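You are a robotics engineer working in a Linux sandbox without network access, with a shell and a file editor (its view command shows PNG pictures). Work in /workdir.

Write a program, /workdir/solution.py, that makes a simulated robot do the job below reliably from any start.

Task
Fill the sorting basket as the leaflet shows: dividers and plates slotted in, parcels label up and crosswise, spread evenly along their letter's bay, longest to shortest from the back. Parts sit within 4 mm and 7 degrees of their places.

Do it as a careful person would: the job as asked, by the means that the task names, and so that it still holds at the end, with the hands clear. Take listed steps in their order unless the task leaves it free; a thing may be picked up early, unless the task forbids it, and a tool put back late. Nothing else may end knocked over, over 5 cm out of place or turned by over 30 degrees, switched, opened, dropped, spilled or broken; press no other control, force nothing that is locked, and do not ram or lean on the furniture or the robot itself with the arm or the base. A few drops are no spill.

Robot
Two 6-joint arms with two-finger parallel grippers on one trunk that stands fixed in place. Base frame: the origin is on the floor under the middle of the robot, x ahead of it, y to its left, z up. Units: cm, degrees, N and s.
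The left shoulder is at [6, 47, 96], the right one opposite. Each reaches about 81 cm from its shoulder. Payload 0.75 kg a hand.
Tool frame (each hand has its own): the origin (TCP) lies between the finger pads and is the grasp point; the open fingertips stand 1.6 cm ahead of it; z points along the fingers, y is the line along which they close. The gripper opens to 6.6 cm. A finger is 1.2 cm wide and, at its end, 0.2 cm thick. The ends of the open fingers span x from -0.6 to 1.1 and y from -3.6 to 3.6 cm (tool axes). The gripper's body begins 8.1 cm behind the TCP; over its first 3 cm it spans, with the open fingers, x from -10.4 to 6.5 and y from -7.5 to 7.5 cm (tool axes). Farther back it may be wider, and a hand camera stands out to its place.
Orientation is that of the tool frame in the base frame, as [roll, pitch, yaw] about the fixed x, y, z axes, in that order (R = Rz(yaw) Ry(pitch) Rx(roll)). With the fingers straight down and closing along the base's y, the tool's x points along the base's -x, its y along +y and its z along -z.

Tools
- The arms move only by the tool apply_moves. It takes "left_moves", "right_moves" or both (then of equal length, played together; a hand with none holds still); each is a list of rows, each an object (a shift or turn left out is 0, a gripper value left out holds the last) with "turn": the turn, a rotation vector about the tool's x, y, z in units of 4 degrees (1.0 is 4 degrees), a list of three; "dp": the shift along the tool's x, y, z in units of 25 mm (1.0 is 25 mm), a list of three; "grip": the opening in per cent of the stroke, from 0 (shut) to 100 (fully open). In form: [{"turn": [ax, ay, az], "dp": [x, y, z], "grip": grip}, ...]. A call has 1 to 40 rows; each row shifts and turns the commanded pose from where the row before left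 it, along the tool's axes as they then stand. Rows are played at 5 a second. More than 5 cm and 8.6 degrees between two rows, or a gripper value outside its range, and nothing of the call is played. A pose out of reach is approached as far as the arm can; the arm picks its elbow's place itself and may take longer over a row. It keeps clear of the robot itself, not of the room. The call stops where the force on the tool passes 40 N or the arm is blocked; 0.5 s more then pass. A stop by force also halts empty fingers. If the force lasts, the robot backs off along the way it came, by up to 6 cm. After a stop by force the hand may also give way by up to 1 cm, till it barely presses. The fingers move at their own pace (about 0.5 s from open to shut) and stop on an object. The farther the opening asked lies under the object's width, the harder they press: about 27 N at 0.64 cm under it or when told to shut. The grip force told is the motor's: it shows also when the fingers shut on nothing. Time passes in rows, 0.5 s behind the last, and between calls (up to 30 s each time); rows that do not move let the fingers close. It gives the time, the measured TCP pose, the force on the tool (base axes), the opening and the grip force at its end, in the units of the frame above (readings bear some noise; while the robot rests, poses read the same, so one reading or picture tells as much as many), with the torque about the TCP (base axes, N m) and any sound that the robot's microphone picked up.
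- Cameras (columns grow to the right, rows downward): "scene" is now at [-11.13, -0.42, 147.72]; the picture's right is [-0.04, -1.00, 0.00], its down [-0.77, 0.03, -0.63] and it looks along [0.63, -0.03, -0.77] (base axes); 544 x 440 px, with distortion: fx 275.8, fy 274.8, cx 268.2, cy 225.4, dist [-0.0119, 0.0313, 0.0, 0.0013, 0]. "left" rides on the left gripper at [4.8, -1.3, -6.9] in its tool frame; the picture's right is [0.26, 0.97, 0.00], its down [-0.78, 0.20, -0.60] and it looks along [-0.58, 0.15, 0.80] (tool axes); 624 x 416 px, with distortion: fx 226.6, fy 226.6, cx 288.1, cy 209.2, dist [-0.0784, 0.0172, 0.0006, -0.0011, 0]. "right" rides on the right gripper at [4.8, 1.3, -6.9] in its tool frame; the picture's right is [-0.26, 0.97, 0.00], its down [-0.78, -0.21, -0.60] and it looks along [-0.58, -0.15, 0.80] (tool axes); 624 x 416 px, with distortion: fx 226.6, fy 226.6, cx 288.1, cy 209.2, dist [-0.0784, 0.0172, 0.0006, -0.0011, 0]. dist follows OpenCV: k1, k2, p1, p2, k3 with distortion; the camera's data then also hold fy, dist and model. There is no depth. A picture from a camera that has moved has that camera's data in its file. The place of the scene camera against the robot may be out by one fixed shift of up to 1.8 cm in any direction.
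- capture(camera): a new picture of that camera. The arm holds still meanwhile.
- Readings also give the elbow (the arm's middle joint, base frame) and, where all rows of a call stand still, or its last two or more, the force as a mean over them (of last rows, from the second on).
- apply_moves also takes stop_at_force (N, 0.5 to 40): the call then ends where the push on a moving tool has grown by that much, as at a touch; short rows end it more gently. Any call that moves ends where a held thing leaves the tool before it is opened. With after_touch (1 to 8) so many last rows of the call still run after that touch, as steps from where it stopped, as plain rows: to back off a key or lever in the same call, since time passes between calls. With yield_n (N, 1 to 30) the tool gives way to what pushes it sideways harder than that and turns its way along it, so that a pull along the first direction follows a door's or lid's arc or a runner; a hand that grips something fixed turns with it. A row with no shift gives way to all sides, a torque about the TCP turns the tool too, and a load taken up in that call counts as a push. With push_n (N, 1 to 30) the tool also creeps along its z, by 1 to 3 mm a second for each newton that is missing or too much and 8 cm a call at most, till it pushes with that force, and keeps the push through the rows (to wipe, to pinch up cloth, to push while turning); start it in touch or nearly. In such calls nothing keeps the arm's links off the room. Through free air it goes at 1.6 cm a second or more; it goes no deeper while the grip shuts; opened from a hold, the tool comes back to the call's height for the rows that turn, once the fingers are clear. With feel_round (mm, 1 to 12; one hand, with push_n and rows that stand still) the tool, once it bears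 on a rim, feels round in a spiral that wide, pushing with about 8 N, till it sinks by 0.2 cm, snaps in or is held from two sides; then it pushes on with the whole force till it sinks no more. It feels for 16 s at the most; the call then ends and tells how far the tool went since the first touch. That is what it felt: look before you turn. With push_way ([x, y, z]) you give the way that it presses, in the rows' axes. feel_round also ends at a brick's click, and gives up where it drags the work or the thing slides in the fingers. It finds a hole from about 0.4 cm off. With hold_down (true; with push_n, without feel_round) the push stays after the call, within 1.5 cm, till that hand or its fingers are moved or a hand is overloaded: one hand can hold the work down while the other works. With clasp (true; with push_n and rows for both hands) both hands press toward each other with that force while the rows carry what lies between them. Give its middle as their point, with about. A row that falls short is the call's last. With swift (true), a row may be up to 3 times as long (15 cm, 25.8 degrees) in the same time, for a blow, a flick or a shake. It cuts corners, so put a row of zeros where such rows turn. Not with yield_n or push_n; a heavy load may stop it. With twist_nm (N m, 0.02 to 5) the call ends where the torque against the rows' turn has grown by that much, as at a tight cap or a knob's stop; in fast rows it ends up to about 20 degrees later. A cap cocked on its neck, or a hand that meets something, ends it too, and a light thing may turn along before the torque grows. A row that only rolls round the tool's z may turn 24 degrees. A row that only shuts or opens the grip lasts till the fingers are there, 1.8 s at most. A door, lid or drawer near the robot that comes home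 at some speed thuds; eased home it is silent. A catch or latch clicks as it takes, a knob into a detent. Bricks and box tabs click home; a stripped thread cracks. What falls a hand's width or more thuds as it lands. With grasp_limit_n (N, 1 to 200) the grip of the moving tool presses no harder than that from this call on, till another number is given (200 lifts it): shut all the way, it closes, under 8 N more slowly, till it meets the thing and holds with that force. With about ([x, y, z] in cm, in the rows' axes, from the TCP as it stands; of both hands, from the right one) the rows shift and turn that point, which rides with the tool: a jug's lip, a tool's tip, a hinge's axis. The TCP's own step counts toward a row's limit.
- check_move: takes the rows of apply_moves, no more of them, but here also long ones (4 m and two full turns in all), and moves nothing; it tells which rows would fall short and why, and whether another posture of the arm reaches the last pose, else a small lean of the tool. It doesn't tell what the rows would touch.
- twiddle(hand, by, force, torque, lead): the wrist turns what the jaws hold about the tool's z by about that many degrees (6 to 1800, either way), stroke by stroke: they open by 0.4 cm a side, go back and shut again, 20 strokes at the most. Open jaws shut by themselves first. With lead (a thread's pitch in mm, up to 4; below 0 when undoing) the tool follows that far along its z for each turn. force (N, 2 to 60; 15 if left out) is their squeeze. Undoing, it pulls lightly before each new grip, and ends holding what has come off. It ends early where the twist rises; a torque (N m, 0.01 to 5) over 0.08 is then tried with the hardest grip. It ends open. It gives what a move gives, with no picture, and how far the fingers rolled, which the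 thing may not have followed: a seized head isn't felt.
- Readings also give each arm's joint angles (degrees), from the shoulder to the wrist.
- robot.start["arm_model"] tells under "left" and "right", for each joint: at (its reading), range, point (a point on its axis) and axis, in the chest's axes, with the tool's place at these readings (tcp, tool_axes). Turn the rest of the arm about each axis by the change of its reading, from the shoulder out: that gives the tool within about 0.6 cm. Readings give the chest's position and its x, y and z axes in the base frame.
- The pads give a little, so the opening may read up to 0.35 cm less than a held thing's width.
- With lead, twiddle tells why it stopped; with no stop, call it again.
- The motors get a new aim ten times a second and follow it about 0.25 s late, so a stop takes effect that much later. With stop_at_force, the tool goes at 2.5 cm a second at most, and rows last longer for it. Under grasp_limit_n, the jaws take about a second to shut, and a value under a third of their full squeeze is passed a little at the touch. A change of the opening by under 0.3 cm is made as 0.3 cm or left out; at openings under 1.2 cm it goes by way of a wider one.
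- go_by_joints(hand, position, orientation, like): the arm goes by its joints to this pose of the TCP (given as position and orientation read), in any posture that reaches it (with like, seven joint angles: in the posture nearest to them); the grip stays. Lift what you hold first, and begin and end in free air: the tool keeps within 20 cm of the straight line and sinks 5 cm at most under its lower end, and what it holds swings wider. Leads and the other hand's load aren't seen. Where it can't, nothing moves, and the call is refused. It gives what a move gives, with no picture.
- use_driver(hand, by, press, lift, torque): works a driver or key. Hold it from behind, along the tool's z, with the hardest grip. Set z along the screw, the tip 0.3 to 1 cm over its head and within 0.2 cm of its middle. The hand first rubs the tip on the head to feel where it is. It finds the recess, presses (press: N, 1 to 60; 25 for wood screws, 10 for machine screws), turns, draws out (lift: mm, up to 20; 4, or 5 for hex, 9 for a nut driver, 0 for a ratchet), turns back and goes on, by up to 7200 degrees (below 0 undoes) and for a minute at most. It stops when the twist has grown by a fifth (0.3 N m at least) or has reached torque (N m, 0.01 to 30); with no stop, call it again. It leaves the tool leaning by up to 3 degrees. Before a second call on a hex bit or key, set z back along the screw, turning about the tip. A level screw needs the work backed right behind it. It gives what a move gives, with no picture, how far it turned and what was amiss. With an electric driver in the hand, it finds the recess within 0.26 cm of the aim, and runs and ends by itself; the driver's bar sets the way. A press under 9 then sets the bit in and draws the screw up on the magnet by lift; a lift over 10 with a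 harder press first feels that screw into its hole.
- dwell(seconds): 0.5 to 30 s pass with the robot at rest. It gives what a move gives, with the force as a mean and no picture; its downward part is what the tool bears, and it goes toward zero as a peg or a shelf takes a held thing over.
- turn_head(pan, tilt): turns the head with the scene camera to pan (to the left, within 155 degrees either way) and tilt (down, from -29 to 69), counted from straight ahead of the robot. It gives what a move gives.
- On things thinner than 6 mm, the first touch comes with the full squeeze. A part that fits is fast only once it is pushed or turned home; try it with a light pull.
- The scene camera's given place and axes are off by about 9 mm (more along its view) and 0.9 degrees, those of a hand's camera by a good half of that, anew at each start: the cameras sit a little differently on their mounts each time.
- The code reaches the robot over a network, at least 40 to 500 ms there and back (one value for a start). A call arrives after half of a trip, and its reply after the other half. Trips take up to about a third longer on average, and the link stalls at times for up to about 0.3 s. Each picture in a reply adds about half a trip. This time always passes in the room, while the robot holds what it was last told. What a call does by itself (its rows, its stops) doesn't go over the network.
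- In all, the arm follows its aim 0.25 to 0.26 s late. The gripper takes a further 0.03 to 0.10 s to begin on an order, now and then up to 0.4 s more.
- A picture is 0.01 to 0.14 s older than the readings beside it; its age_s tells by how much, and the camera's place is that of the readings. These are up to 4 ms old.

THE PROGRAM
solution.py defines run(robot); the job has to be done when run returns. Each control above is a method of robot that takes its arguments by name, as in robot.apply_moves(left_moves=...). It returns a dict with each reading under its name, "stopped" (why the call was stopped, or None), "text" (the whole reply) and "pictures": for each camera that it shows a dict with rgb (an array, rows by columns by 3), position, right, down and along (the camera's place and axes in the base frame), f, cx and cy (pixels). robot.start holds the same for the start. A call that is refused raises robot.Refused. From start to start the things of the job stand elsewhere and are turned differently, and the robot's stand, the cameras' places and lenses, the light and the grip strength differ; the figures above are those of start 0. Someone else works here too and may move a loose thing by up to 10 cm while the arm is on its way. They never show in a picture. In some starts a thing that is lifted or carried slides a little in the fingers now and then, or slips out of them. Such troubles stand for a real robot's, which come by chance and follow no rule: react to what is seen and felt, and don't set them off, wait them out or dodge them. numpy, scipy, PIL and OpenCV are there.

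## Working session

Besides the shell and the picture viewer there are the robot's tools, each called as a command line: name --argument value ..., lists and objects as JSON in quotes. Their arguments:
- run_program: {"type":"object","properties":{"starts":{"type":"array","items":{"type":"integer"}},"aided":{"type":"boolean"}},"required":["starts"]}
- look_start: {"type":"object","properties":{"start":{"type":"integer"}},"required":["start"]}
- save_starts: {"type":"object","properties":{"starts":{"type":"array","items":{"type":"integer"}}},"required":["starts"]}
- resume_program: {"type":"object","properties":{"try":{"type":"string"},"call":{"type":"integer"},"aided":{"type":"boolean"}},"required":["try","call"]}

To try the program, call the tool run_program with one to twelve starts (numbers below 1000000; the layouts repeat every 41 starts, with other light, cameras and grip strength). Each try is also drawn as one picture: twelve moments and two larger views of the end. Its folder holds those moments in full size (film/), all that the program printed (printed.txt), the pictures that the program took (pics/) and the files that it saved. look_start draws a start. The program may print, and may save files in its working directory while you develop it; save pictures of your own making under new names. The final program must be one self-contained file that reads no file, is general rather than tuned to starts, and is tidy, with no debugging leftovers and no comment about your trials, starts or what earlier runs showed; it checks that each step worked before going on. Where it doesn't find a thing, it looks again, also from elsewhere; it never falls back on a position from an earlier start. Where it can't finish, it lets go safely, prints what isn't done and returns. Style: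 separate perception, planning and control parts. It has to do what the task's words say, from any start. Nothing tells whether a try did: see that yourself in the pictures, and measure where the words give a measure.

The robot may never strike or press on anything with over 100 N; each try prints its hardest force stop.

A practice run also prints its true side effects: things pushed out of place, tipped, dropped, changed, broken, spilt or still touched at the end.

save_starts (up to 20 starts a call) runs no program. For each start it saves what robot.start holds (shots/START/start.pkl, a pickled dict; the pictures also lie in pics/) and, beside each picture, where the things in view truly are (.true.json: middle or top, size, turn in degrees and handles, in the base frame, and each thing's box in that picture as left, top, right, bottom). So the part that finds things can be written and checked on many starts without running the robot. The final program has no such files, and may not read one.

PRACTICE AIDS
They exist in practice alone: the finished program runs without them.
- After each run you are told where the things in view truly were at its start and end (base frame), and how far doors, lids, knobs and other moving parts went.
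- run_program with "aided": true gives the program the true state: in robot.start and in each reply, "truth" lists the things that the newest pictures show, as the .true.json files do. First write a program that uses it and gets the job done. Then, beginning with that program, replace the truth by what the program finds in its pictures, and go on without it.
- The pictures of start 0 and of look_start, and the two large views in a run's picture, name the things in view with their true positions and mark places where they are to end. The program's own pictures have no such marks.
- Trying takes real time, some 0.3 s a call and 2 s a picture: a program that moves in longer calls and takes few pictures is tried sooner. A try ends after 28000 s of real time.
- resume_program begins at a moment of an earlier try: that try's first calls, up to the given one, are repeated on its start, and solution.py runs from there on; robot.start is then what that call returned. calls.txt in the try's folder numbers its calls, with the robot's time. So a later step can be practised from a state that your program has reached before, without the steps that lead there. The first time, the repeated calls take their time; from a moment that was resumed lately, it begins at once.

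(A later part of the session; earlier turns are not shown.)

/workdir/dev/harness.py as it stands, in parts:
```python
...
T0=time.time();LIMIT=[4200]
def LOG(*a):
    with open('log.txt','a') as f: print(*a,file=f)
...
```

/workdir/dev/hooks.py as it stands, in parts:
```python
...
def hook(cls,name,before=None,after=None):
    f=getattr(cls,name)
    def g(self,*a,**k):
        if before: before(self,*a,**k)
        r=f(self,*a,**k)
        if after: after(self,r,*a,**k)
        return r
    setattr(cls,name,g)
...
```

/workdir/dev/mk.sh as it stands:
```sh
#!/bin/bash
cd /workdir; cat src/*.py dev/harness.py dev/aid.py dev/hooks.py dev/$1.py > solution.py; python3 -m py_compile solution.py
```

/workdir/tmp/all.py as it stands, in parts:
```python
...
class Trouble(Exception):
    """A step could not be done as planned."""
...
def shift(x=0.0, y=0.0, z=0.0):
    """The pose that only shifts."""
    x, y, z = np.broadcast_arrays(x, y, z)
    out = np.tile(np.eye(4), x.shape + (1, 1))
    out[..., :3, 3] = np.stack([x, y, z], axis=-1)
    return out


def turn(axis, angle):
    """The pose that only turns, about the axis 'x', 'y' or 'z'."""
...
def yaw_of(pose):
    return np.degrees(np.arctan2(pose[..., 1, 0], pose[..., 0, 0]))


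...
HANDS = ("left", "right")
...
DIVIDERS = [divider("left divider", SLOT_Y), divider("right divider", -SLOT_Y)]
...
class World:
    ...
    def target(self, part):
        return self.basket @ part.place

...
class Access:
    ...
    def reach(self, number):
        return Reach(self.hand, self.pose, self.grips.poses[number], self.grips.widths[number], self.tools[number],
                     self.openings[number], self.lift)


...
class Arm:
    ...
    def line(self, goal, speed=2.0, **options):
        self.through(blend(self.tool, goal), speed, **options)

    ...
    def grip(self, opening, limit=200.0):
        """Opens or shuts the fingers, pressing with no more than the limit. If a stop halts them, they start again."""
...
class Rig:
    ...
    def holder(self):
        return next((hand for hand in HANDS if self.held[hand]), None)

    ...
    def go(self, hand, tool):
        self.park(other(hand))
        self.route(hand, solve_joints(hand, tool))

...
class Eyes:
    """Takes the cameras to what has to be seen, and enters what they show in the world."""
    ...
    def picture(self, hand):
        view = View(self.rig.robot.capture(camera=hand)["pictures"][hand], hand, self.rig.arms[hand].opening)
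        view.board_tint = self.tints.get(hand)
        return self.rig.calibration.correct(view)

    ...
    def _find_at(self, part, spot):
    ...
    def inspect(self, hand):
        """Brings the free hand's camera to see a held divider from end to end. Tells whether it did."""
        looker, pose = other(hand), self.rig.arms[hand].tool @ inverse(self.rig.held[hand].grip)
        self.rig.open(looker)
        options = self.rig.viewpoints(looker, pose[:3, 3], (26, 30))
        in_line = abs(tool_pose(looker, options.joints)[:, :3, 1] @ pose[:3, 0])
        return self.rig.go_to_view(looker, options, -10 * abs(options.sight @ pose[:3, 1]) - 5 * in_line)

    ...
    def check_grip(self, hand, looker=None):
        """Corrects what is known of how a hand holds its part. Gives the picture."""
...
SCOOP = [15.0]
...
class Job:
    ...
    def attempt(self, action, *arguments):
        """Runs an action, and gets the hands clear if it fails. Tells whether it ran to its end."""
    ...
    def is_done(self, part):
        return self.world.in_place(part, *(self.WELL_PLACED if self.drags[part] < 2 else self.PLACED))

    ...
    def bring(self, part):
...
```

```bash
cd /workdir && cat > dev/e21.py <<'EOF'

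def seed_of(S): return int(abs(S.start['left_position'][0])*1000+abs(S.start['right_position'][1])*77)
def divs(S): return [(t['centre'],t['yaw'],t['tilt'],t['foot_top_z']) for t in S.last.get('truth',[]) if 'divider' in t['name'] and t['centre'][2]!=80.1]
def experiment(J,S):
    LIMIT[0]=1900;rng=np.random.default_rng(seed_of(S)+3);rig=J.rig
    any(J.attempt(J.prepare) for _ in range(3));w=J.world
    J.attempt(J.bring_basket_near,DIVIDERS)
    def search(s,part,near):
        S.tag='search '+part.name;r=s._find_at(part,near) or s._find_at(part,near+[0,-5,0]) or s._find_at(part,near+[0,5,0])
        q=w.poses.get(part);LOG('  FOUND',r and (q[:3,3]-np.r_[S.G[:2,3],0],'yaw %.0f tilt %.0f'%(yaw_of(q),np.degrees(np.arccos(q[2,2])))),divs(S));return r
    Eyes.search=search
    def before(s,reach):
        SCOOP[0]=(6.,15.,200.)[int(rng.integers(3))];S.last_reach=reach
    def scooped(s,r,reach):
        S.tag='scooped';J.eyes.picture(reach.hand);a=J.rig.arms[reach.hand]
        LOG('  SCOOPED',SCOOP[0],'open %.1f'%reach.opening,'->',a.opening,divs(S),'call',S.calls)
    hook(Handler,'_scoop',before,scooped)
    J.bring(DIVIDERS[0]);p=DIVIDERS[1];home=w.poses[p];J.slides[p]=9
    for trial in range(7):
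        for _ in range(5):
            if not rig.holder():
                try: J.attempt(J.step,p)
                except NoWay as e: print(e);break
        hand=rig.holder()
        if not hand: print('lost at trial',trial);break
        if trial==6 or time.time()-T0>1200: J.bring(p);print('done',trial,J.is_done(p));break
        def once():
            if trial:
                rig.go(hand,w.target(p)@shift(z=17)@turn('y',180))
                if J.eyes.inspect(hand): J.eyes.check_grip(hand,'left');LOG('      ',divs(S))
                else: LOG('  NO INSPECT')
            arm=rig.arms[hand]
            rig.go(hand,shift(home[0,3]+rng.uniform(-2,1),home[1,3]+rng.uniform(.7,4.5),93.5)@turn('y',180))
            arm.grip(arm.opening+.4);LOG('DROPPED',trial)
            arm.line(shift(z=1)@arm.tool,1.5)
            raise Trouble('dropped on purpose')
        J.attempt(once)
    J.attempt(J.rig.park,*HANDS)
EOF
dev/mk.sh e21
```

```text
(no output)
```

run_program --starts '[9,18,21,3]' --aided true

```text
start 9: the program ran to its end; ended at 999 s after 406 calls; force stops 0; side effects: none; picture: runs/045_start9/film.png
truly, at the start (base frame, cm): basket divider middle [50.0, -30.0, 79.7], turned -90.0 degrees; basket divider middle [50.0, -35.2, 79.7], turned -90.0 degrees; blue letter plate middle [55.0, -21.5, 78.5], turned -90.0 degrees; green letter plate middle [64.0, -21.5, 78.5], turned -90.0 degrees; yellow letter plate middle [59.5, -21.5, 78.5], turned -90.0 degrees; thick parcel middle [54.0, 43.5, 77.8], turned -84.0 degrees; flat parcel middle [45.5, -22.0, 76.7], turned -98.0 degrees; roll parcel middle [36.5, 32.5, 77.0], turned -78.0 degrees; tiny parcel middle [59.7, 34.6, 76.7], turned 94.0 degrees; long parcel middle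 [36.5, 43.5, 77.3], turned -95.0 degrees; short parcel middle [54.2, 32.8, 77.1], turned -86.0 degrees; slim parcel middle [44.8, 47.9, 76.8], turned 42.0 degrees; wide parcel middle [36.5, -22.0, 77.1], turned -83.0 degrees; square parcel middle [45.3, 33.5, 77.4], turned -94.0 degrees; stubby parcel middle [66.1, 32.7, 77.2], turned 89.0 degrees; sorting basket middle [51.2, 6.0, 82.2], turned -90.0 degrees
truly, at the end (base frame, cm): basket divider middle [41.3, 9.5, 80.1], turned -90.0 degrees; basket divider middle [41.3, -1.6, 80.1], turned -90.0 degrees; blue letter plate middle [55.0, -21.5, 78.5], turned -90.0 degrees; green letter plate middle [64.0, -21.5, 78.5], turned -90.0 degrees; yellow letter plate middle [59.5, -21.5, 78.5], turned -90.0 degrees; thick parcel middle [54.0, 43.5, 77.8], turned -84.0 degrees; flat parcel middle [45.5, -22.0, 76.7], turned -98.0 degrees; roll parcel middle [36.5, 32.5, 77.0], turned -78.0 degrees; tiny parcel middle [59.7, 34.6, 76.7], turned 94.0 degrees; long parcel middle [36.5, 43.5, 77.3], turned -95.0 degrees; short parcel middle [54.2, 32.8, 77.1], turned -86.0 degrees; slim parcel middle [44.8, 47.9, 76.8], turned 42.0 degrees; wide parcel middle [36.5, -22.0, 77.1], turned -83.0 degrees; square parcel middle [45.3, 33.5, 77.4], turned -94.0 degrees; stubby parcel middle [66.1, 32.7, 77.2], turned 89.0 degrees
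truly, parts that move: right drawer of the table slides from 0 (shut) to 310 (open) mm: 0 at the start, 0 to 0 on the way, 0 at the end; left drawer of the table slides from 0 (shut) to 310 (open) mm: 0 at the start, 0 to 0 on the way, 0 at the end
trouble: dropped on purpose
trouble: dropped on purpose
trouble: dropped on purpose
trouble: dropped on purpose
trouble: a move was stopped: stopped in row 4 (right hand): the held thing left the tool; the commanded pose is now the measured one
trouble: dropped on purpose
trouble: dropped on purpose
done 6 True

start 18: the program ran to its end; ended at 428 s after 161 calls; force stops 0; side effects: none; picture: runs/045_start18/film.png
truly, at the start (base frame, cm): basket divider middle [50.0, -40.0, 79.7], turned -90.0 degrees; basket divider middle [50.0, -45.2, 79.7], turned -90.0 degrees; blue letter plate middle [55.0, -31.5, 78.5], turned -90.0 degrees; green letter plate middle [64.0, -31.5, 78.5], turned -90.0 degrees; yellow letter plate middle [59.5, -31.5, 78.5], turned -90.0 degrees; thick parcel middle [54.0, 33.5, 77.8], turned -84.0 degrees; flat parcel middle [45.5, -32.0, 76.7], turned -98.0 degrees; roll parcel middle [38.5, 23.1, 77.0], turned 70.0 degrees; tiny parcel middle [63.0, 22.0, 76.7], turned -100.0 degrees; long parcel middle [36.5, 33.5, 77.3], turned -95.0 degrees; short parcel middle [54.2, 22.8, 77.1], turned -86.0 degrees; slim parcel middle [46.0, 37.4, 76.8], turned -101.0 degrees; wide parcel middle [36.5, -32.0, 77.1], turned -83.0 degrees; square parcel middle [45.3, 23.5, 77.4], turned -94.0 degrees; stubby parcel middle [64.1, 29.8, 77.2], turned -65.0 degrees; right drawer of the table middle [49.8, -34.0, 65.5], slid to 0.0 (shut 0.0, open 31.0)
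truly, at the end (base frame, cm): basket divider middle [40.0, 2.8, 80.1], turned -90.0 degrees; basket divider middle [50.1, -47.1, 77.2], turned 90.0 degrees; blue letter plate middle [55.0, -31.5, 78.5], turned -90.0 degrees; green letter plate middle [64.0, -31.5, 78.5], turned -90.0 degrees; yellow letter plate middle [59.5, -31.5, 78.5], turned -90.0 degrees; thick parcel middle [54.0, 33.5, 77.8], turned -84.0 degrees; flat parcel middle [45.5, -32.0, 76.7], turned -98.0 degrees; roll parcel middle [38.5, 23.1, 77.0], turned 70.0 degrees; tiny parcel middle [63.0, 22.0, 76.7], turned -100.0 degrees; long parcel middle [36.5, 33.5, 77.3], turned -95.0 degrees; short parcel middle [54.2, 22.8, 77.1], turned -86.0 degrees; slim parcel middle [46.0, 37.4, 76.8], turned -101.0 degrees; wide parcel middle [36.5, -32.0, 77.1], turned -83.0 degrees; square parcel middle [45.3, 23.5, 77.4], turned -94.0 degrees; stubby parcel middle [64.1, 29.8, 77.2], turned -65.0 degrees
truly, parts that move: right drawer of the table slides from 0 (shut) to 310 (open) mm: 0 at the start, 0 to 0 on the way, 0 at the end; left drawer of the table slides from 0 (shut) to 310 (open) mm: 0 at the start, 0 to 0 on the way, 0 at the end
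trouble: dropped on purpose
no way to bring the right divider to its place
lost at trial 1

start 21: the program ran to its end; ended at 694 s after 306 calls; force stops 0; side effects: none; picture: runs/045_start21/film.png
truly, at the start (base frame, cm): basket divider middle [40.0, -40.0, 79.7], turned -90.0 degrees; basket divider middle [40.0, -45.2, 79.7], turned -90.0 degrees; blue letter plate middle [45.0, -31.5, 78.5], turned -90.0 degrees; green letter plate middle [54.0, -31.5, 78.5], turned -90.0 degrees; yellow letter plate middle [49.5, -31.5, 78.5], turned -90.0 degrees; thick parcel middle [44.1, 37.0, 77.8], turned -67.0 degrees; flat parcel middle [35.5, -32.0, 76.7], turned -98.0 degrees; roll parcel middle [26.5, 22.5, 77.0], turned -78.0 degrees; tiny parcel middle [53.0, 22.0, 76.7], turned -100.0 degrees; long parcel middle [26.5, 33.5, 77.3], turned -95.0 degrees; short parcel middle [44.2, 22.8, 77.1], turned -86.0 degrees; slim parcel middle [35.2, 34.5, 76.8], turned -104.0 degrees; wide parcel middle [26.5, -32.0, 77.1], turned -83.0 degrees; square parcel middle [35.3, 23.5, 77.4], turned -94.0 degrees; stubby parcel middle [53.1, 29.4, 77.2], turned -36.0 degrees; sorting basket middle [41.2, -4.0, 82.2], turned -90.0 degrees
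truly, at the end (base frame, cm): basket divider middle [41.2, 1.5, 80.1], turned -90.0 degrees; basket divider middle [41.0, -9.6, 80.1], turned -90.0 degrees; blue letter plate middle [45.0, -31.5, 78.5], turned -90.0 degrees; green letter plate middle [54.0, -31.5, 78.5], turned -90.0 degrees; yellow letter plate middle [49.5, -31.5, 78.5], turned -90.0 degrees; thick parcel middle [44.1, 37.0, 77.8], turned -67.0 degrees; flat parcel middle [35.5, -32.0, 76.7], turned -98.0 degrees; roll parcel middle [26.5, 22.5, 77.0], turned -78.0 degrees; tiny parcel middle [53.0, 22.0, 76.7], turned -100.0 degrees; long parcel middle [26.5, 33.5, 77.3], turned -95.0 degrees; short parcel middle [44.2, 22.8, 77.1], turned -86.0 degrees; slim parcel middle [35.2, 34.5, 76.8], turned -104.0 degrees; wide parcel middle [26.5, -32.0, 77.1], turned -83.0 degrees; square parcel middle [35.3, 23.5, 77.4], turned -94.0 degrees; stubby parcel middle [53.1, 29.4, 77.2], turned -37.0 degrees
trouble: dropped on purpose
trouble: dropped on purpose
trouble: dropped on purpose
trouble: dropped on purpose
trouble: dropped on purpose
trouble: dropped on purpose
done 6 True

start 3: the program ran to its end; ended at 888 s after 383 calls; force stops 0; side effects: none; picture: runs/045_start3/film.png
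truly, at the start (base frame, cm): basket divider middle [55.0, -35.0, 79.7], turned -90.0 degrees; basket divider middle [55.0, -40.2, 79.7], turned -90.0 degrees; blue letter plate middle [60.0, -26.5, 78.5], turned -90.0 degrees; green letter plate middle [69.0, -26.5, 78.5], turned -90.0 degrees; yellow letter plate middle [64.5, -26.5, 78.5], turned -90.0 degrees; thick parcel middle [59.4, 39.4, 77.8], turned -18.0 degrees; flat parcel middle [50.5, -27.0, 76.7], turned -98.0 degrees; roll parcel middle [41.5, 27.5, 77.0], turned -78.0 degrees; tiny parcel middle [68.0, 27.0, 76.7], turned -100.0 degrees; long parcel middle [41.5, 38.5, 77.3], turned -95.0 degrees; short parcel middle [60.8, 28.1, 77.1], turned -72.0 degrees; slim parcel middle [50.2, 39.5, 76.8], turned -104.0 degrees; wide parcel middle [41.5, -27.0, 77.1], turned -83.0 degrees; square parcel middle [50.3, 28.5, 77.4], turned -94.0 degrees; stubby parcel middle [68.2, 39.0, 77.2], turned -75.0 degrees
truly, at the end (base frame, cm): basket divider middle [43.4, 4.7, 80.1], turned -90.0 degrees; basket divider middle [43.7, -6.6, 80.1], turned -90.0 degrees; blue letter plate middle [60.0, -26.5, 78.5], turned -90.0 degrees; green letter plate middle [69.0, -26.5, 78.5], turned -90.0 degrees; yellow letter plate middle [64.5, -26.5, 78.5], turned -90.0 degrees; thick parcel middle [59.4, 39.4, 77.8], turned -18.0 degrees; flat parcel middle [50.5, -27.0, 76.7], turned -98.0 degrees; roll parcel middle [41.5, 27.5, 77.0], turned -78.0 degrees; tiny parcel middle [68.0, 27.0, 76.7], turned -100.0 degrees; long parcel middle [41.5, 38.5, 77.3], turned -95.0 degrees; short parcel middle [60.8, 28.1, 77.1], turned -72.0 degrees; slim parcel middle [50.2, 39.5, 76.8], turned -104.0 degrees; wide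 parcel middle [41.5, -27.0, 77.1], turned -83.0 degrees; square parcel middle [50.3, 28.5, 77.4], turned -94.0 degrees; stubby parcel middle [68.2, 39.0, 77.2], turned -75.0 degrees
truly, parts that move: right drawer of the table slides from 0 (shut) to 310 (open) mm: 0 at the start, 0 to 0 on the way, 0 at the end; left drawer of the table slides from 0 (shut) to 310 (open) mm: 0 at the start, 0 to 0 on the way, 0 at the end
trouble: dropped on purpose
trouble: dropped on purpose
trouble: dropped on purpose
trouble: dropped on purpose
trouble: dropped on purpose
trouble: dropped on purpose
done 6 True
```

```bash
cd /workdir && grep -E "FOUND|SCOOPED|offer|DROPPED|NO INSPECT|MISS|EXC" runs/045_start*/log.txt | cut -c1-220
```

```text
runs/045_start18/log.txt:DROPPED 0
runs/045_start18/log.txt:  EXC Trouble('dropped on purpose')
runs/045_start18/log.txt:  FOUND (array([ 50.06, -47.03,  77.21]), 'yaw 0 tilt 117') [([50.1, -47.1, 77.2], 90.0, 120, [75.0, 79.3])]
runs/045_start18/log.txt:  EXC NoWay('no way to bring the right divider to its place')
runs/045_start21/log.txt:DROPPED 0
runs/045_start21/log.txt:  EXC Trouble('dropped on purpose')
runs/045_start21/log.txt:  FOUND (array([ 40.3 , -43.72,  79.8 ]), 'yaw -0 tilt 3') [([40.2, -43.3, 79.7], -90.0, 0, [75.8, 83.6])]
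runs/045_start21/log.txt:  v37 offer moved 1.10 1 truth-est [-0.09  0.04 -0.  ] yaw 0 tilt 1 (est tilt 1)
runs/045_start21/log.txt:DROPPED 1
runs/045_start21/log.txt:  EXC Trouble('dropped on purpose')
runs/045_start21/log.txt:  FOUND (array([ 40.42, -42.09,  79.72]), 'yaw -2 tilt 0') [([40.6, -41.7, 79.7], -92.0, 0, [75.8, 83.6])]
runs/045_start21/log.txt:  v44 offer moved 0.52 0 truth-est [-0.1   0.07 -0.03] yaw 0 tilt 1 (est tilt 0)
runs/045_start21/log.txt:DROPPED 2
runs/045_start21/log.txt:  EXC Trouble('dropped on purpose')
runs/045_start21/log.txt:  FOUND (array([ 38.81, -44.8 ,  79.7 ]), 'yaw -0 tilt 0') [([38.7, -44.6, 81.3], -89.0, 0, [77.4, 85.2])]
runs/045_start21/log.txt:  v51 offer moved 1.40 1 truth-est [-0.07  0.11 -0.01] yaw -0 tilt 1 (est tilt 1)
runs/045_start21/log.txt:DROPPED 3
runs/045_start21/log.txt:  EXC Trouble('dropped on purpose')
runs/045_start21/log.txt:  FOUND (array([ 40.48, -43.04,  79.75]), 'yaw -0 tilt 2') [([40.3, -42.6, 79.7], -90.0, 0, [75.8, 83.6])]
runs/045_start21/log.txt:  v58 offer moved 0.40 1 truth-est [ 0.01  0.07 -0.05] yaw 0 tilt 0 (est tilt 1)
runs/045_start21/log.txt:DROPPED 4
runs/045_start21/log.txt:  EXC Trouble('dropped on purpose')
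runs/045_start21/log.txt:  FOUND (array([ 37.62, -42.09,  79.71]), 'yaw 0 tilt 0') [([37.4, -41.7, 79.7], -89.0, 0, [75.8, 83.6])]
runs/045_start21/log.txt:  v65 offer moved 0.46 0 truth-est [ 0.01 -0.   -0.03] yaw -0 tilt 1 (est tilt 1)
runs/045_start21/log.txt:DROPPED 5
runs/045_start21/log.txt:  EXC Trouble('dropped on purpose')
runs/045_start21/log.txt:  FOUND (array([ 38.24, -42.4 ,  79.75]), 'yaw -0 tilt 2') [([38.0, -42.0, 79.7], -90.0, 0, [75.8, 83.6])]
runs/045_start21/log.txt:  v72 offer moved 0.37 1 truth-est [-0.04  0.09  0.  ] yaw -0 tilt 1 (est tilt 1)
runs/045_start3/log.txt:DROPPED 0
runs/045_start3/log.txt:  EXC Trouble('dropped on purpose')
runs/045_start3/log.txt:  FOUND (array([ 55.55, -36.61,  77.78]), 'yaw 4 tilt 87') [([56.1, -35.8, 77.6], 154.0, 90, [77.4, 77.8])]
runs/045_start3/log.txt:  SCOOPED 15.0 open 4.8 -> 0.53 [] call 171
runs/045_start3/log.txt:  v55 offer moved 0.71 1 truth-est [ 0.12 -0.13 -0.06] yaw -0 tilt 2 (est tilt 1)
runs/045_start3/log.txt:DROPPED 1
runs/045_start3/log.txt:  EXC Trouble('dropped on purpose')
runs/045_start3/log.txt:  FOUND (array([ 54.51, -38.93,  79.72]), 'yaw -0 tilt 0') [([55.0, -38.2, 79.7], -89.0, 0, [75.8, 83.6])]
runs/045_start3/log.txt:  v62 offer moved 0.21 0 truth-est [ 0.12 -0.04 -0.02] yaw -0 tilt 1 (est tilt 1)
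runs/045_start3/log.txt:DROPPED 2
runs/045_start3/log.txt:  EXC Trouble('dropped on purpose')
runs/045_start3/log.txt:  FOUND (array([ 54.37, -39.43,  79.72]), 'yaw -0 tilt 0') [([54.8, -38.7, 79.7], -89.0, 0, [75.8, 83.6])]
runs/045_start3/log.txt:  v69 offer moved 0.17 0 truth-est [ 0.14 -0.1  -0.08] yaw 0 tilt 0 (est tilt 0)
runs/045_start3/log.txt:DROPPED 3
runs/045_start3/log.txt:  EXC Trouble('dropped on purpose')
runs/045_start3/log.txt:  FOUND (array([ 52.8 , -38.3 ,  79.72]), 'yaw 0 tilt 0') [([52.8, -37.6, 79.7], -89.0, 0, [75.8, 83.6])]
runs/045_start3/log.txt:  v76 offer moved 0.53 0 truth-est [ 0.02 -0.04  0.  ] yaw -0 tilt 0 (est tilt 0)
runs/045_start3/log.txt:DROPPED 4
runs/045_start3/log.txt:  EXC Trouble('dropped on purpose')
runs/045_start3/log.txt:  FOUND (array([ 51.5 , -45.08,  76.59]), 'yaw -1 tilt 107') [([52.2, -44.4, 76.5], 90.0, 110, [75.0, 78.0])]
runs/045_start3/log.txt:  SCOOPED 15.0 open 2.3 -> 0.34 [([52.1, -43.4, 80.0], 90.0, 141, [76.8, 83.2])] call 306
runs/045_start3/log.txt:  v84 offer moved 0.26 0 truth-est [ 0.16 -0.17 -0.03] yaw 0 tilt 180 (est tilt 179)
runs/045_start3/log.txt:DROPPED 5
runs/045_start3/log.txt:  EXC Trouble('dropped on purpose')
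runs/045_start3/log.txt:  FOUND (array([ 54.78, -40.  ,  81.43]), 'yaw -0 tilt 1') [([55.8, -39.2, 81.3], 91.0, 180, [77.4, 85.2])]
runs/045_start3/log.txt:  v91 offer moved 0.43 180 truth-est [ 0.21 -0.15 -0.13] yaw 0 tilt 179 (est tilt 179)
runs/045_start3/log.txt:  v94 offer unseen truth-est [ 0.1  -0.02 -0.15] yaw -124 tilt 75 (est tilt 75)
runs/045_start9/log.txt:  v44 offer unseen truth-est [ 0.16 -0.19 -0.37] yaw 1 tilt 30 (est tilt 30)
runs/045_start9/log.txt:DROPPED 0
runs/045_start9/log.txt:  EXC Trouble('dropped on purpose')
runs/045_start9/log.txt:  FOUND (array([ 50.64, -37.9 ,  77.13]), 'yaw -2 tilt 112') [([51.0, -37.5, 77.0], 90.0, 116, [75.0, 79.0])]
runs/045_start9/log.txt:  SCOOPED 15.0 open 3.0 -> 0.36 [([51.0, -36.8, 80.8], 89.0, 146, [77.4, 84.3])] call 190
runs/045_start9/log.txt:  v56 offer moved 0.66 0 truth-est [ 0.1  -0.23 -0.24] yaw 0 tilt 179 (est tilt 180)
runs/045_start9/log.txt:DROPPED 1
runs/045_start9/log.txt:  EXC Trouble('dropped on purpose')
runs/045_start9/log.txt:  FOUND (array([ 51.21, -31.99,  79.71]), 'yaw -0 tilt 0') [([51.0, -31.5, 79.7], 90.0, 180, [75.8, 83.6])]
runs/045_start9/log.txt:  v63 offer unseen truth-est [-1.23 -0.19 -0.68] yaw -0 tilt 178 (est tilt 0)
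runs/045_start9/log.txt:DROPPED 2
runs/045_start9/log.txt:  EXC Trouble('dropped on purpose')
runs/045_start9/log.txt:  FOUND (array([ 51.54, -37.63,  77.23]), 'yaw -1 tilt 63') [([51.9, -37.3, 77.1], -90.0, 61, [75.0, 79.2])]
runs/045_start9/log.txt:  SCOOPED 6.0 open 3.3 -> 0.36 [([51.7, -37.4, 80.3], -89.0, 44, [76.9, 83.8])] call 256
runs/045_start9/log.txt:  v71 offer moved 0.64 1 truth-est [-0.07 -0.33 -0.21] yaw 0 tilt 2 (est tilt 2)
runs/045_start9/log.txt:DROPPED 3
runs/045_start9/log.txt:  EXC Trouble('dropped on purpose')
runs/045_start9/log.txt:  FOUND (array([ 51.44, -37.82,  77.27]), 'yaw -4 tilt 109') [([51.8, -37.5, 77.1], 90.0, 113, [75.0, 79.2])]
runs/045_start9/log.txt:  EXC Trouble('a move was stopped: stopped in row 4 (right hand): the held thing left the tool; the commanded pose is now the measured one')
runs/045_start9/log.txt:  FOUND (array([ 50.11, -35.3 ,  77.78]), 'yaw 1 tilt 93') [([50.3, -34.8, 77.6], -7.0, 90, [77.4, 77.8])]
runs/045_start9/log.txt:  SCOOPED 200.0 open 4.0 -> 0.29 [([50.5, -35.4, 80.0], -90.0, 45, [77.0, 83.0])] call 314
runs/045_start9/log.txt:  v86 offer moved 1.70 3 truth-est [-0.11 -0.23 -0.19] yaw 0 tilt 3 (est tilt 3)
runs/045_start9/log.txt:DROPPED 4
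runs/045_start9/log.txt:  EXC Trouble('dropped on purpose')
runs/045_start9/log.txt:  FOUND (array([ 51.45, -33.92,  79.71]), 'yaw -1 tilt 0') [([52.0, -33.6, 79.7], -90.0, 0, [75.8, 83.6])]
runs/045_start9/log.txt:  v93 offer moved 0.29 0 truth-est [-0.06 -0.15 -0.08] yaw 0 tilt 0 (est tilt 0)
runs/045_start9/log.txt:DROPPED 5
runs/045_start9/log.txt:  EXC Trouble('dropped on purpose')
runs/045_start9/log.txt:  FOUND (array([ 49.93, -33.99,  79.71]), 'yaw 0 tilt 0') [([50.1, -33.5, 79.7], -89.0, 0, [75.8, 83.6])]
runs/045_start9/log.txt:  v100 offer moved 0.04 0 truth-est [-0.08  0.02  0.  ] yaw 0 tilt 0 (est tilt 0)
```

```bash
cd /workdir && cat src/64_handling.py
```

```text
# ======================================================================================================================
# Control: taking, passing, placing and inserting parts
# ======================================================================================================================

SQUEEZE = {"parcel": 15.0, "plate": 200.0, "divider": 200.0}
LIGHT_SQUEEZE = 6.0
SCOOP = [15.0]
AS_PLANNED = (0.4, 5.0)  # how far things may lie from where a plan has them
# Points of a part that its slot holds, and how far along and across the slot they may seem to be off.
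SEATS = {"plate": ([(0, 0, -1.2)], (0.7, 0.42)), "divider": ([(-12, 0, -1.2), (12, 0, -1.2)], (1.6, 0.55))}


def centred(part, grip, opening):
    """The grip after the fingers have pushed the part to their middle, and squared it up unless it has stuck askew."""
    axis = np.argmax(abs(grip[:3, 1]))
    closing = np.eye(3)[axis] * np.sign(grip[axis, 1])
    squaring = np.cross(grip[:3, 1], closing) * (opening < part.size[axis] + 0.15)
    rotation = Rotation.from_rotvec(squaring).as_matrix() @ grip[:3, :3]
    return make_pose(rotation, apply(grip, [PAD])[0] * (closing == 0) - rotation @ PAD)


class Handler:
    """Carries out the steps of a plan. A step ends early where a look shows that the plan no longer holds."""

    def __init__(self, rig, eyes):
        self.rig, self.eyes, self.world = rig, eyes, rig.world
        self.drag_lead = collections.defaultdict(shift)  # how far beyond its place each parcel has to be dragged
        self.upset = set()  # parts with which there has been trouble since their grip was last measured

    def _check_hold(self, hand):
        held = self.rig.held[hand]
        if not held.fits(self.rig.arms[hand].opening):
            raise Trouble(f"the {held.part.name} has slipped out of the fingers")

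    def _shut_on(self, hand, part, pose, width, origin):
        """Shuts the fingers on a part that is at a pose. Tells whether they hold it."""
        arm = self.rig.arms[hand]
        grip = inverse(pose) @ arm.tool
        arm.grip(0, SQUEEZE[part.kind])
        held = Held(part, centred(part, grip, arm.opening), width, origin)
        self.rig.held[hand] = held if held.fits(arm.opening) else None
        return self.rig.held[hand] is not None

    def _withdraw(self, reach):
        arm = self.rig.arms[reach.hand]
        self.rig.held[reach.hand] = None
        arm.grip(reach.opening)
        arm.through(way_up(arm.tool, reach.lift)[1:])

    def _straddle(self, part, reach):
        """Brings the open fingers round a part. Gives the tool's aim, or None if the part is not as planned."""
        rig, hand, arm = self.rig, reach.hand, self.rig.arms[reach.hand]
        rig.open(hand)
        rig.go(hand, way_up(reach.tool, reach.lift)[-1])
        if not self.eyes.confirm(part, hand) or not alike(self.world.poses[part], reach.pose, *AS_PLANNED):
            return None
        way = way_up(self.world.poses[part] @ inverse(reach.pose) @ reach.tool, reach.lift)
        rig.open(hand, reach.opening)
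        arm.through(way[-2:2:-1], 2.5)
        arm.settle(way[3], (0.25, 0.25, 0.4, 2, 2, 2), tries=3)
        arm.through(way[2::-1], 1.5)
        arm.settle(way[0], (0.2, 0.2, 0.15, 1.5, 1.5, 1.0), tries=3)
        return way[0]

    def _leave(self, part, reach, pose):
        """Lets go of a part at a pose, and measures where it has come to rest."""
        self.world.poses[part] = pose
        self._withdraw(reach)
        self.rig.open(reach.hand)
        self.eyes.measure(part, self.eyes.picture(reach.hand))

    def _scoop(self, reach):
        """Pinches a toppled divider and raises its edge until it hangs in line with the fingers. Gives its pose."""
        arm = self.rig.arms[reach.hand]
        arm.grip(0, SCOOP[0])
        arm.draw_up(4.0)
        return arm.tool @ inverse(reach.grip)

    def pick(self, part, reach):
        if self._straddle(part, reach) is None:
            return
        arm, origin = self.rig.arms[reach.hand], self.world.poses[part]
        self.world.forget(part)
        pose = self._scoop(reach) if has_toppled(part, origin) else origin
        if not self._shut_on(reach.hand, part, pose, reach.width, origin):
            self._withdraw(reach)
            raise Trouble(f"the fingers missed the {part.name}")
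        way = way_up(arm.tool, reach.lift, part)
        if not arm.draw_up(min(SLOT_DEPTH[part.kind], reach.lift - 2)):
            self._leave(part, reach, origin)
            raise Trouble(f"the {part.name} sticks")
        arm.through(way[way[:, 2, 3] > arm.tool[2, 3] + 0.3], 1.5)

    def drag(self, part, reach):
        """Takes light hold of a parcel that lies near its place, and drags it there."""
        world, arm, aim = self.world, self.rig.arms[reach.hand], self._straddle(part, reach)
        if aim is None:
            return
        grip = inverse(world.poses[part]) @ aim
        along = (inverse(aim) @ arm.tool)[:3, 3] * [1, 0, 1]
        goal = self.drag_lead[part] @ world.target(part) @ grip @ shift(*along)
        arm.grip(0, LIGHT_SQUEEZE)
        arm.line(goal, 0.7, free=False)
        arm.settle(goal, (0.07, 0.07, 0.2, 2, 2, 1.2), inverse(grip)[:3, 3], free=False)
        self._leave(part, reach, world.target(part))
        if world.in_place(part, 0.7, 10.0):
            self.drag_lead[part] = shift(*0.7 * (world.target(part) - world.poses[part])[:2, 3]) @ self.drag_lead[part]

    def put(self, reach):
        """Sets the held part down or slots it in, and measures where it has come to rest."""
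        rig, world, hand, arm = self.rig, self.world, reach.hand, self.rig.arms[reach.hand]
        held, basket, inside = rig.held[hand], world.basket, world.in_basket(reach.pose)
        part = held.part

        def look(looker):
            """Gives the part's place and the tool's pose for it, as they now are."""
            self._check_hold(hand)
            view = self.eyes.check_grip(hand, looker)
            if inside:
                self.eyes.track_basket(view)
            moved = world.basket @ inverse(basket) if inside else np.eye(4)
            return moved @ reach.pose, moved @ reach.tool @ inverse(reach.grip) @ held.final_grip

        rig.go(hand, way_up(reach.tool, reach.lift, part)[-1])
        if part.kind == "divider" and part in self.upset and self.eyes.inspect(hand):
            self.eyes.check_grip(hand, other(hand))
            self.upset.discard(part)
            rig.park(other(hand))
        pose, tool = look(hand)
        if not alike(tool, reach.tool, *AS_PLANNED):
            return
        way, above = way_up(tool, reach.lift, part), shift(z=SLOT_DEPTH[part.kind] + HOVER[part.kind] + 0.3) @ tool
        arm.through([*way[way[:, 2, 3] > above[2, 3] + 1][-2::-1], above])
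        middle = inverse(held.grip)[:3, 3]
        arm.settle(above, (0.2, 0.2, 0.3, 2, 2, 2), middle, tries=3)
        if part.kind == "parcel":
            pose, tool = look(hand)
            arm.line(shift(z=0.12) @ tool, 1.0)
            arm.settle(shift(z=0.12) @ tool, (0.1, 0.1, 0.12, 2, 2, 1.5), middle)
        else:
            looker = other(hand) if part.kind == "plate" and self.eyes.watch(hand) else hand
            pose = self._insert(reach, Entry.best(rig.obstacles(hand), hand, pose, held), looker, look)
            rig.park(other(hand))
        self._leave(part, reach, pose)

    def _insert(self, reach, entry, looker, look):
        """Dips the held part at the likeliest places of its slot until it goes in. Gives the slot's pose."""
        arm, held = self.rig.arms[reach.hand], self.rig.held[reach.hand]
        search = SlotSearch(held.part, entry.tilt != 0)
        if entry.tilt:
            arm.line(shift(z=0.3) @ entry.tools(reach.pose, held)[0])
        for _ in range(12):
            seat, tool = look(looker)
            if not alike(tool, reach.tool, 1.0, 7.0):
                raise Trouble(f"the {held.part.name} has turned in the fingers")
            aim, to_lead = seat @ search.best_guess(), inverse(held.grip) @ entry.lead
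            over, mouth, inside, *squaring = entry.tools(aim, held)
            arm.line(over, 1.0, free=False)
            arm.settle(over, (0.08, 0.08, 0.2, 0.8, 0.8, 0.5), to_lead[:3, 3], tries=5)
            arm.line(mouth, 0.7, free=False)
            met = inverse(seat) @ arm.tool @ to_lead
            if not arm.sinks([inside], 0.4):
                search.failed_at(met)
            elif (not entry.tilt or arm.sinks(squaring, 0.5)) and self._push_home(reach.hand, aim):
                if self._is_seated(reach.hand, looker, seat):
                    return seat
                search.failed_at(met)
            if held.pivots:
                arm.grip(0)
            arm.line(shift(z=(over - arm.tool)[2, 3] + 0.2) @ arm.tool, 1.0, free=False)
        raise Trouble(f"the {held.part.name} does not go in")

    def _push_home(self, hand, slot):
        """Takes a part that has entered its slot down to the bottom. Tells whether it got there."""
        arm, held = self.rig.arms[hand], self.rig.held[hand]
        if held.pivots:
            arm.grip(0, LIGHT_SQUEEZE)
        return arm.sinks([shift(z=-0.25) @ slot @ held.final_grip], 1.3 * HOVER[held.part.kind])

    def _is_seated(self, hand, looker, seat):
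        """Whether a part that has gone down is in its slot, rather than beside it."""
        arm, held = self.rig.arms[hand], self.rig.held[hand]
        arm.relax()
        pose = self.eyes.held_pose(self.eyes.picture(looker), hand, seat[2, 3] - 0.8) if looker != hand else None
        pose = arm.tool @ inverse(held.final_grip) if pose is None else pose
        feet, leeway = SEATS[held.part.kind]
        return (abs(apply(inverse(seat) @ pose, feet) - feet)[:, :2] < leeway).all()

    def hand_over(self, giver, step):
        rig, taker, held = self.rig, step.hand, self.rig.held[giver]
        arm, planned = rig.arms[taker], held.grip
        rig.go(giver, step.pose @ held.grip)
        rig.open(taker)
        rig.route(taker, solve_joints(taker, step.pose @ step.grip @ shift(z=-HANDOVER_BACK)))
        self._check_hold(giver)
        self.eyes.check_grip(giver)
        self.eyes.check_grip(giver, looker=taker)
        if not alike(held.grip, planned, *AS_PLANNED):
            return
        pose, leaver = rig.arms[giver].tool @ inverse(held.grip), taker
        tool = pose @ step.grip
        rig.open(taker, min(step.width + 2 * HANDOVER_GAP, FULL_OPENING))
        try:
            arm.line(tool @ shift(z=-3.0), 2.0)
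            arm.settle(tool @ shift(z=-3.0), (0.2, 0.2, 0.2, 2, 2, 2), tries=3)
            arm.line(tool, 1.2)
            arm.settle(tool, (0.15, 0.15, 0.15, 2, 2, 2), tries=3)
            if not self._shut_on(taker, held.part, pose, step.width, held.origin):
                raise Trouble(f"the {taker} hand missed the {held.part.name}")
            leaver = giver
        finally:
            rig.held[leaver] = None
            rig.arms[leaver].grip((held if leaver == giver else step).width + 2 * HANDOVER_GAP)
            rig.arms[leaver].line(rig.arms[leaver].tool @ shift(z=-HANDOVER_BACK), 2.0)

    def slide_basket(self, goal, tolerance):
        """Slides the basket by its front rim until it is within a length and an angle of the goal."""
        rig, world, before = self.rig, self.world, self.world.basket
        grips = {hand: rim_grip(hand, before, goal) for hand in HANDS}
        rig.park(*HANDS)
        for hand, grip in grips.items():
            rig.open(hand, 4.5)
            rig.route(hand, solve_joints(hand, before @ grip @ shift(z=-RIM_BACK)))
            self.eyes.track_basket(self.eyes.picture(hand))
        if not alike(world.basket, before, 1.0, 3.0):
            raise Trouble("the basket has moved")
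        with contextlib.ExitStack() as afterwards:
            for hand, arm in rig.arms.items():
                arm.line(world.basket @ grips[hand])
                afterwards.callback(self._leave_rim, hand)
                arm.settle(world.basket @ grips[hand], (0.15, 0.15, 0.15, 2, 2, 1))
            for arm in rig.arms.values():
                arm.grip(0)
                afterwards.callback(arm.relax)
                if abs(arm.opening - RIM_WIDTH) > 0.6:
                    raise Trouble("the fingers missed the basket's rim")
            self._steer_basket(goal, tolerance)
        self.eyes.relocate_basket()

    def _steer_basket(self, goal, tolerance):
        """Moves the held basket in ever shorter stretches, for friction lets it be steered only while it slides.

        A pulled basket chatters and shakes its parcels about, unless it is pressed down a little and drawn briskly.
        """
        world, arms = self.world, self.rig.arms.values()
        way = (goal - world.basket)[:2, 3] @ goal[:2, 0]
        ahead, pace, short = goal[:2, 0] * np.sign(way + 1e-9), 0.5, 0.3
        if way < -1 and any(world.in_basket(world.poses[part]) for part in PARCELS if part in world.poses):
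            play(self.rig.robot, {arm: arm.commands_under_load(shift(z=[-0.6])) for arm in arms})
            pace, short = 1.5, 0.0
        for count in range(12):
            if alike(world.basket, goal, *np.multiply(tolerance, max(count / 3, 1))):
                return
            left = max((goal - world.basket)[:2, 3] @ ahead, 0.0)
            motions = blend(world.basket, shift(*-ahead * min(short * left, 3.0)) @ goal, pace) @ inverse(world.basket)
            before = [arm.tool for arm in arms]
            play(self.rig.robot, {arm: arm.commands_under_load(motions) for arm in arms})
            world.move_basket(carried_along(world.basket, before, [arm.tool for arm in arms]))
            self.eyes.track_basket_by_both()

    def _leave_rim(self, hand):
        arm = self.rig.arms[hand]
        arm.grip(4.5)
        arm.line(arm.tool @ shift(z=-RIM_BACK))
        self.rig.open(hand)

    def back_off(self):
        """After trouble: notes a part that is no longer held, and lifts the hands clear of what is round them."""
        rig = self.rig
        for hand, arm in rig.arms.items():
            arm.slack.distrust()
            if held := rig.held[hand]:
                self.upset.add(held.part)
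                arm.grip(0, SQUEEZE[held.part.kind])
                if not held.fits(arm.opening):
                    self.world.last_seen[held.part] = (arm.tool @ inverse(held.grip))[:3, 3]
                    rig.held[hand] = held = None
            if Obstacles(self.world).clearance(apply(arm.tool, rig.points(hand))) < 2.2 or arm.tool[2, 3] < 84:
                arm.through(way_up(arm.tool, 10.0, held and held.part)[1:], 1.5)
            if not held:
                rig.open(hand)

    def lay_down(self, hand):
        """Lowers the held part, however it is held, to the freest place on the hand's side of the board."""
        arm, held = self.rig.arms[hand], self.rig.held[hand]
        x, y, yaw = grid(range(-12, 1, 3), SIDE[hand] * np.arange(28, 39, 3), (-90, 0, 90))
        tools = self.world.board @ flat_pose(x, y, 24, yaw) @ turn("y", 180)
        points = apply(tools, self.rig.points(hand))
        rooms = (points[..., 2] - Obstacles(self.world).at(points)[..., -2]).min(axis=1) - 0.5
        best = np.argmax(rooms - joint_cost(solve_joints(hand, shift(z=[0, -16]) @ tools[:, None])))
        self.rig.go(hand, tools[best])
        with contextlib.suppress(Trouble):
            arm.line(shift(z=-rooms[best]) @ tools[best], 1.0, free=False, stop_at_force=12)
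        self.world.last_seen[held.part] = arm.tool[:3, 3]
        self._withdraw(Reach(hand, None, held.grip, held.width, arm.tool, held.width + 1.5, 10.0))
```

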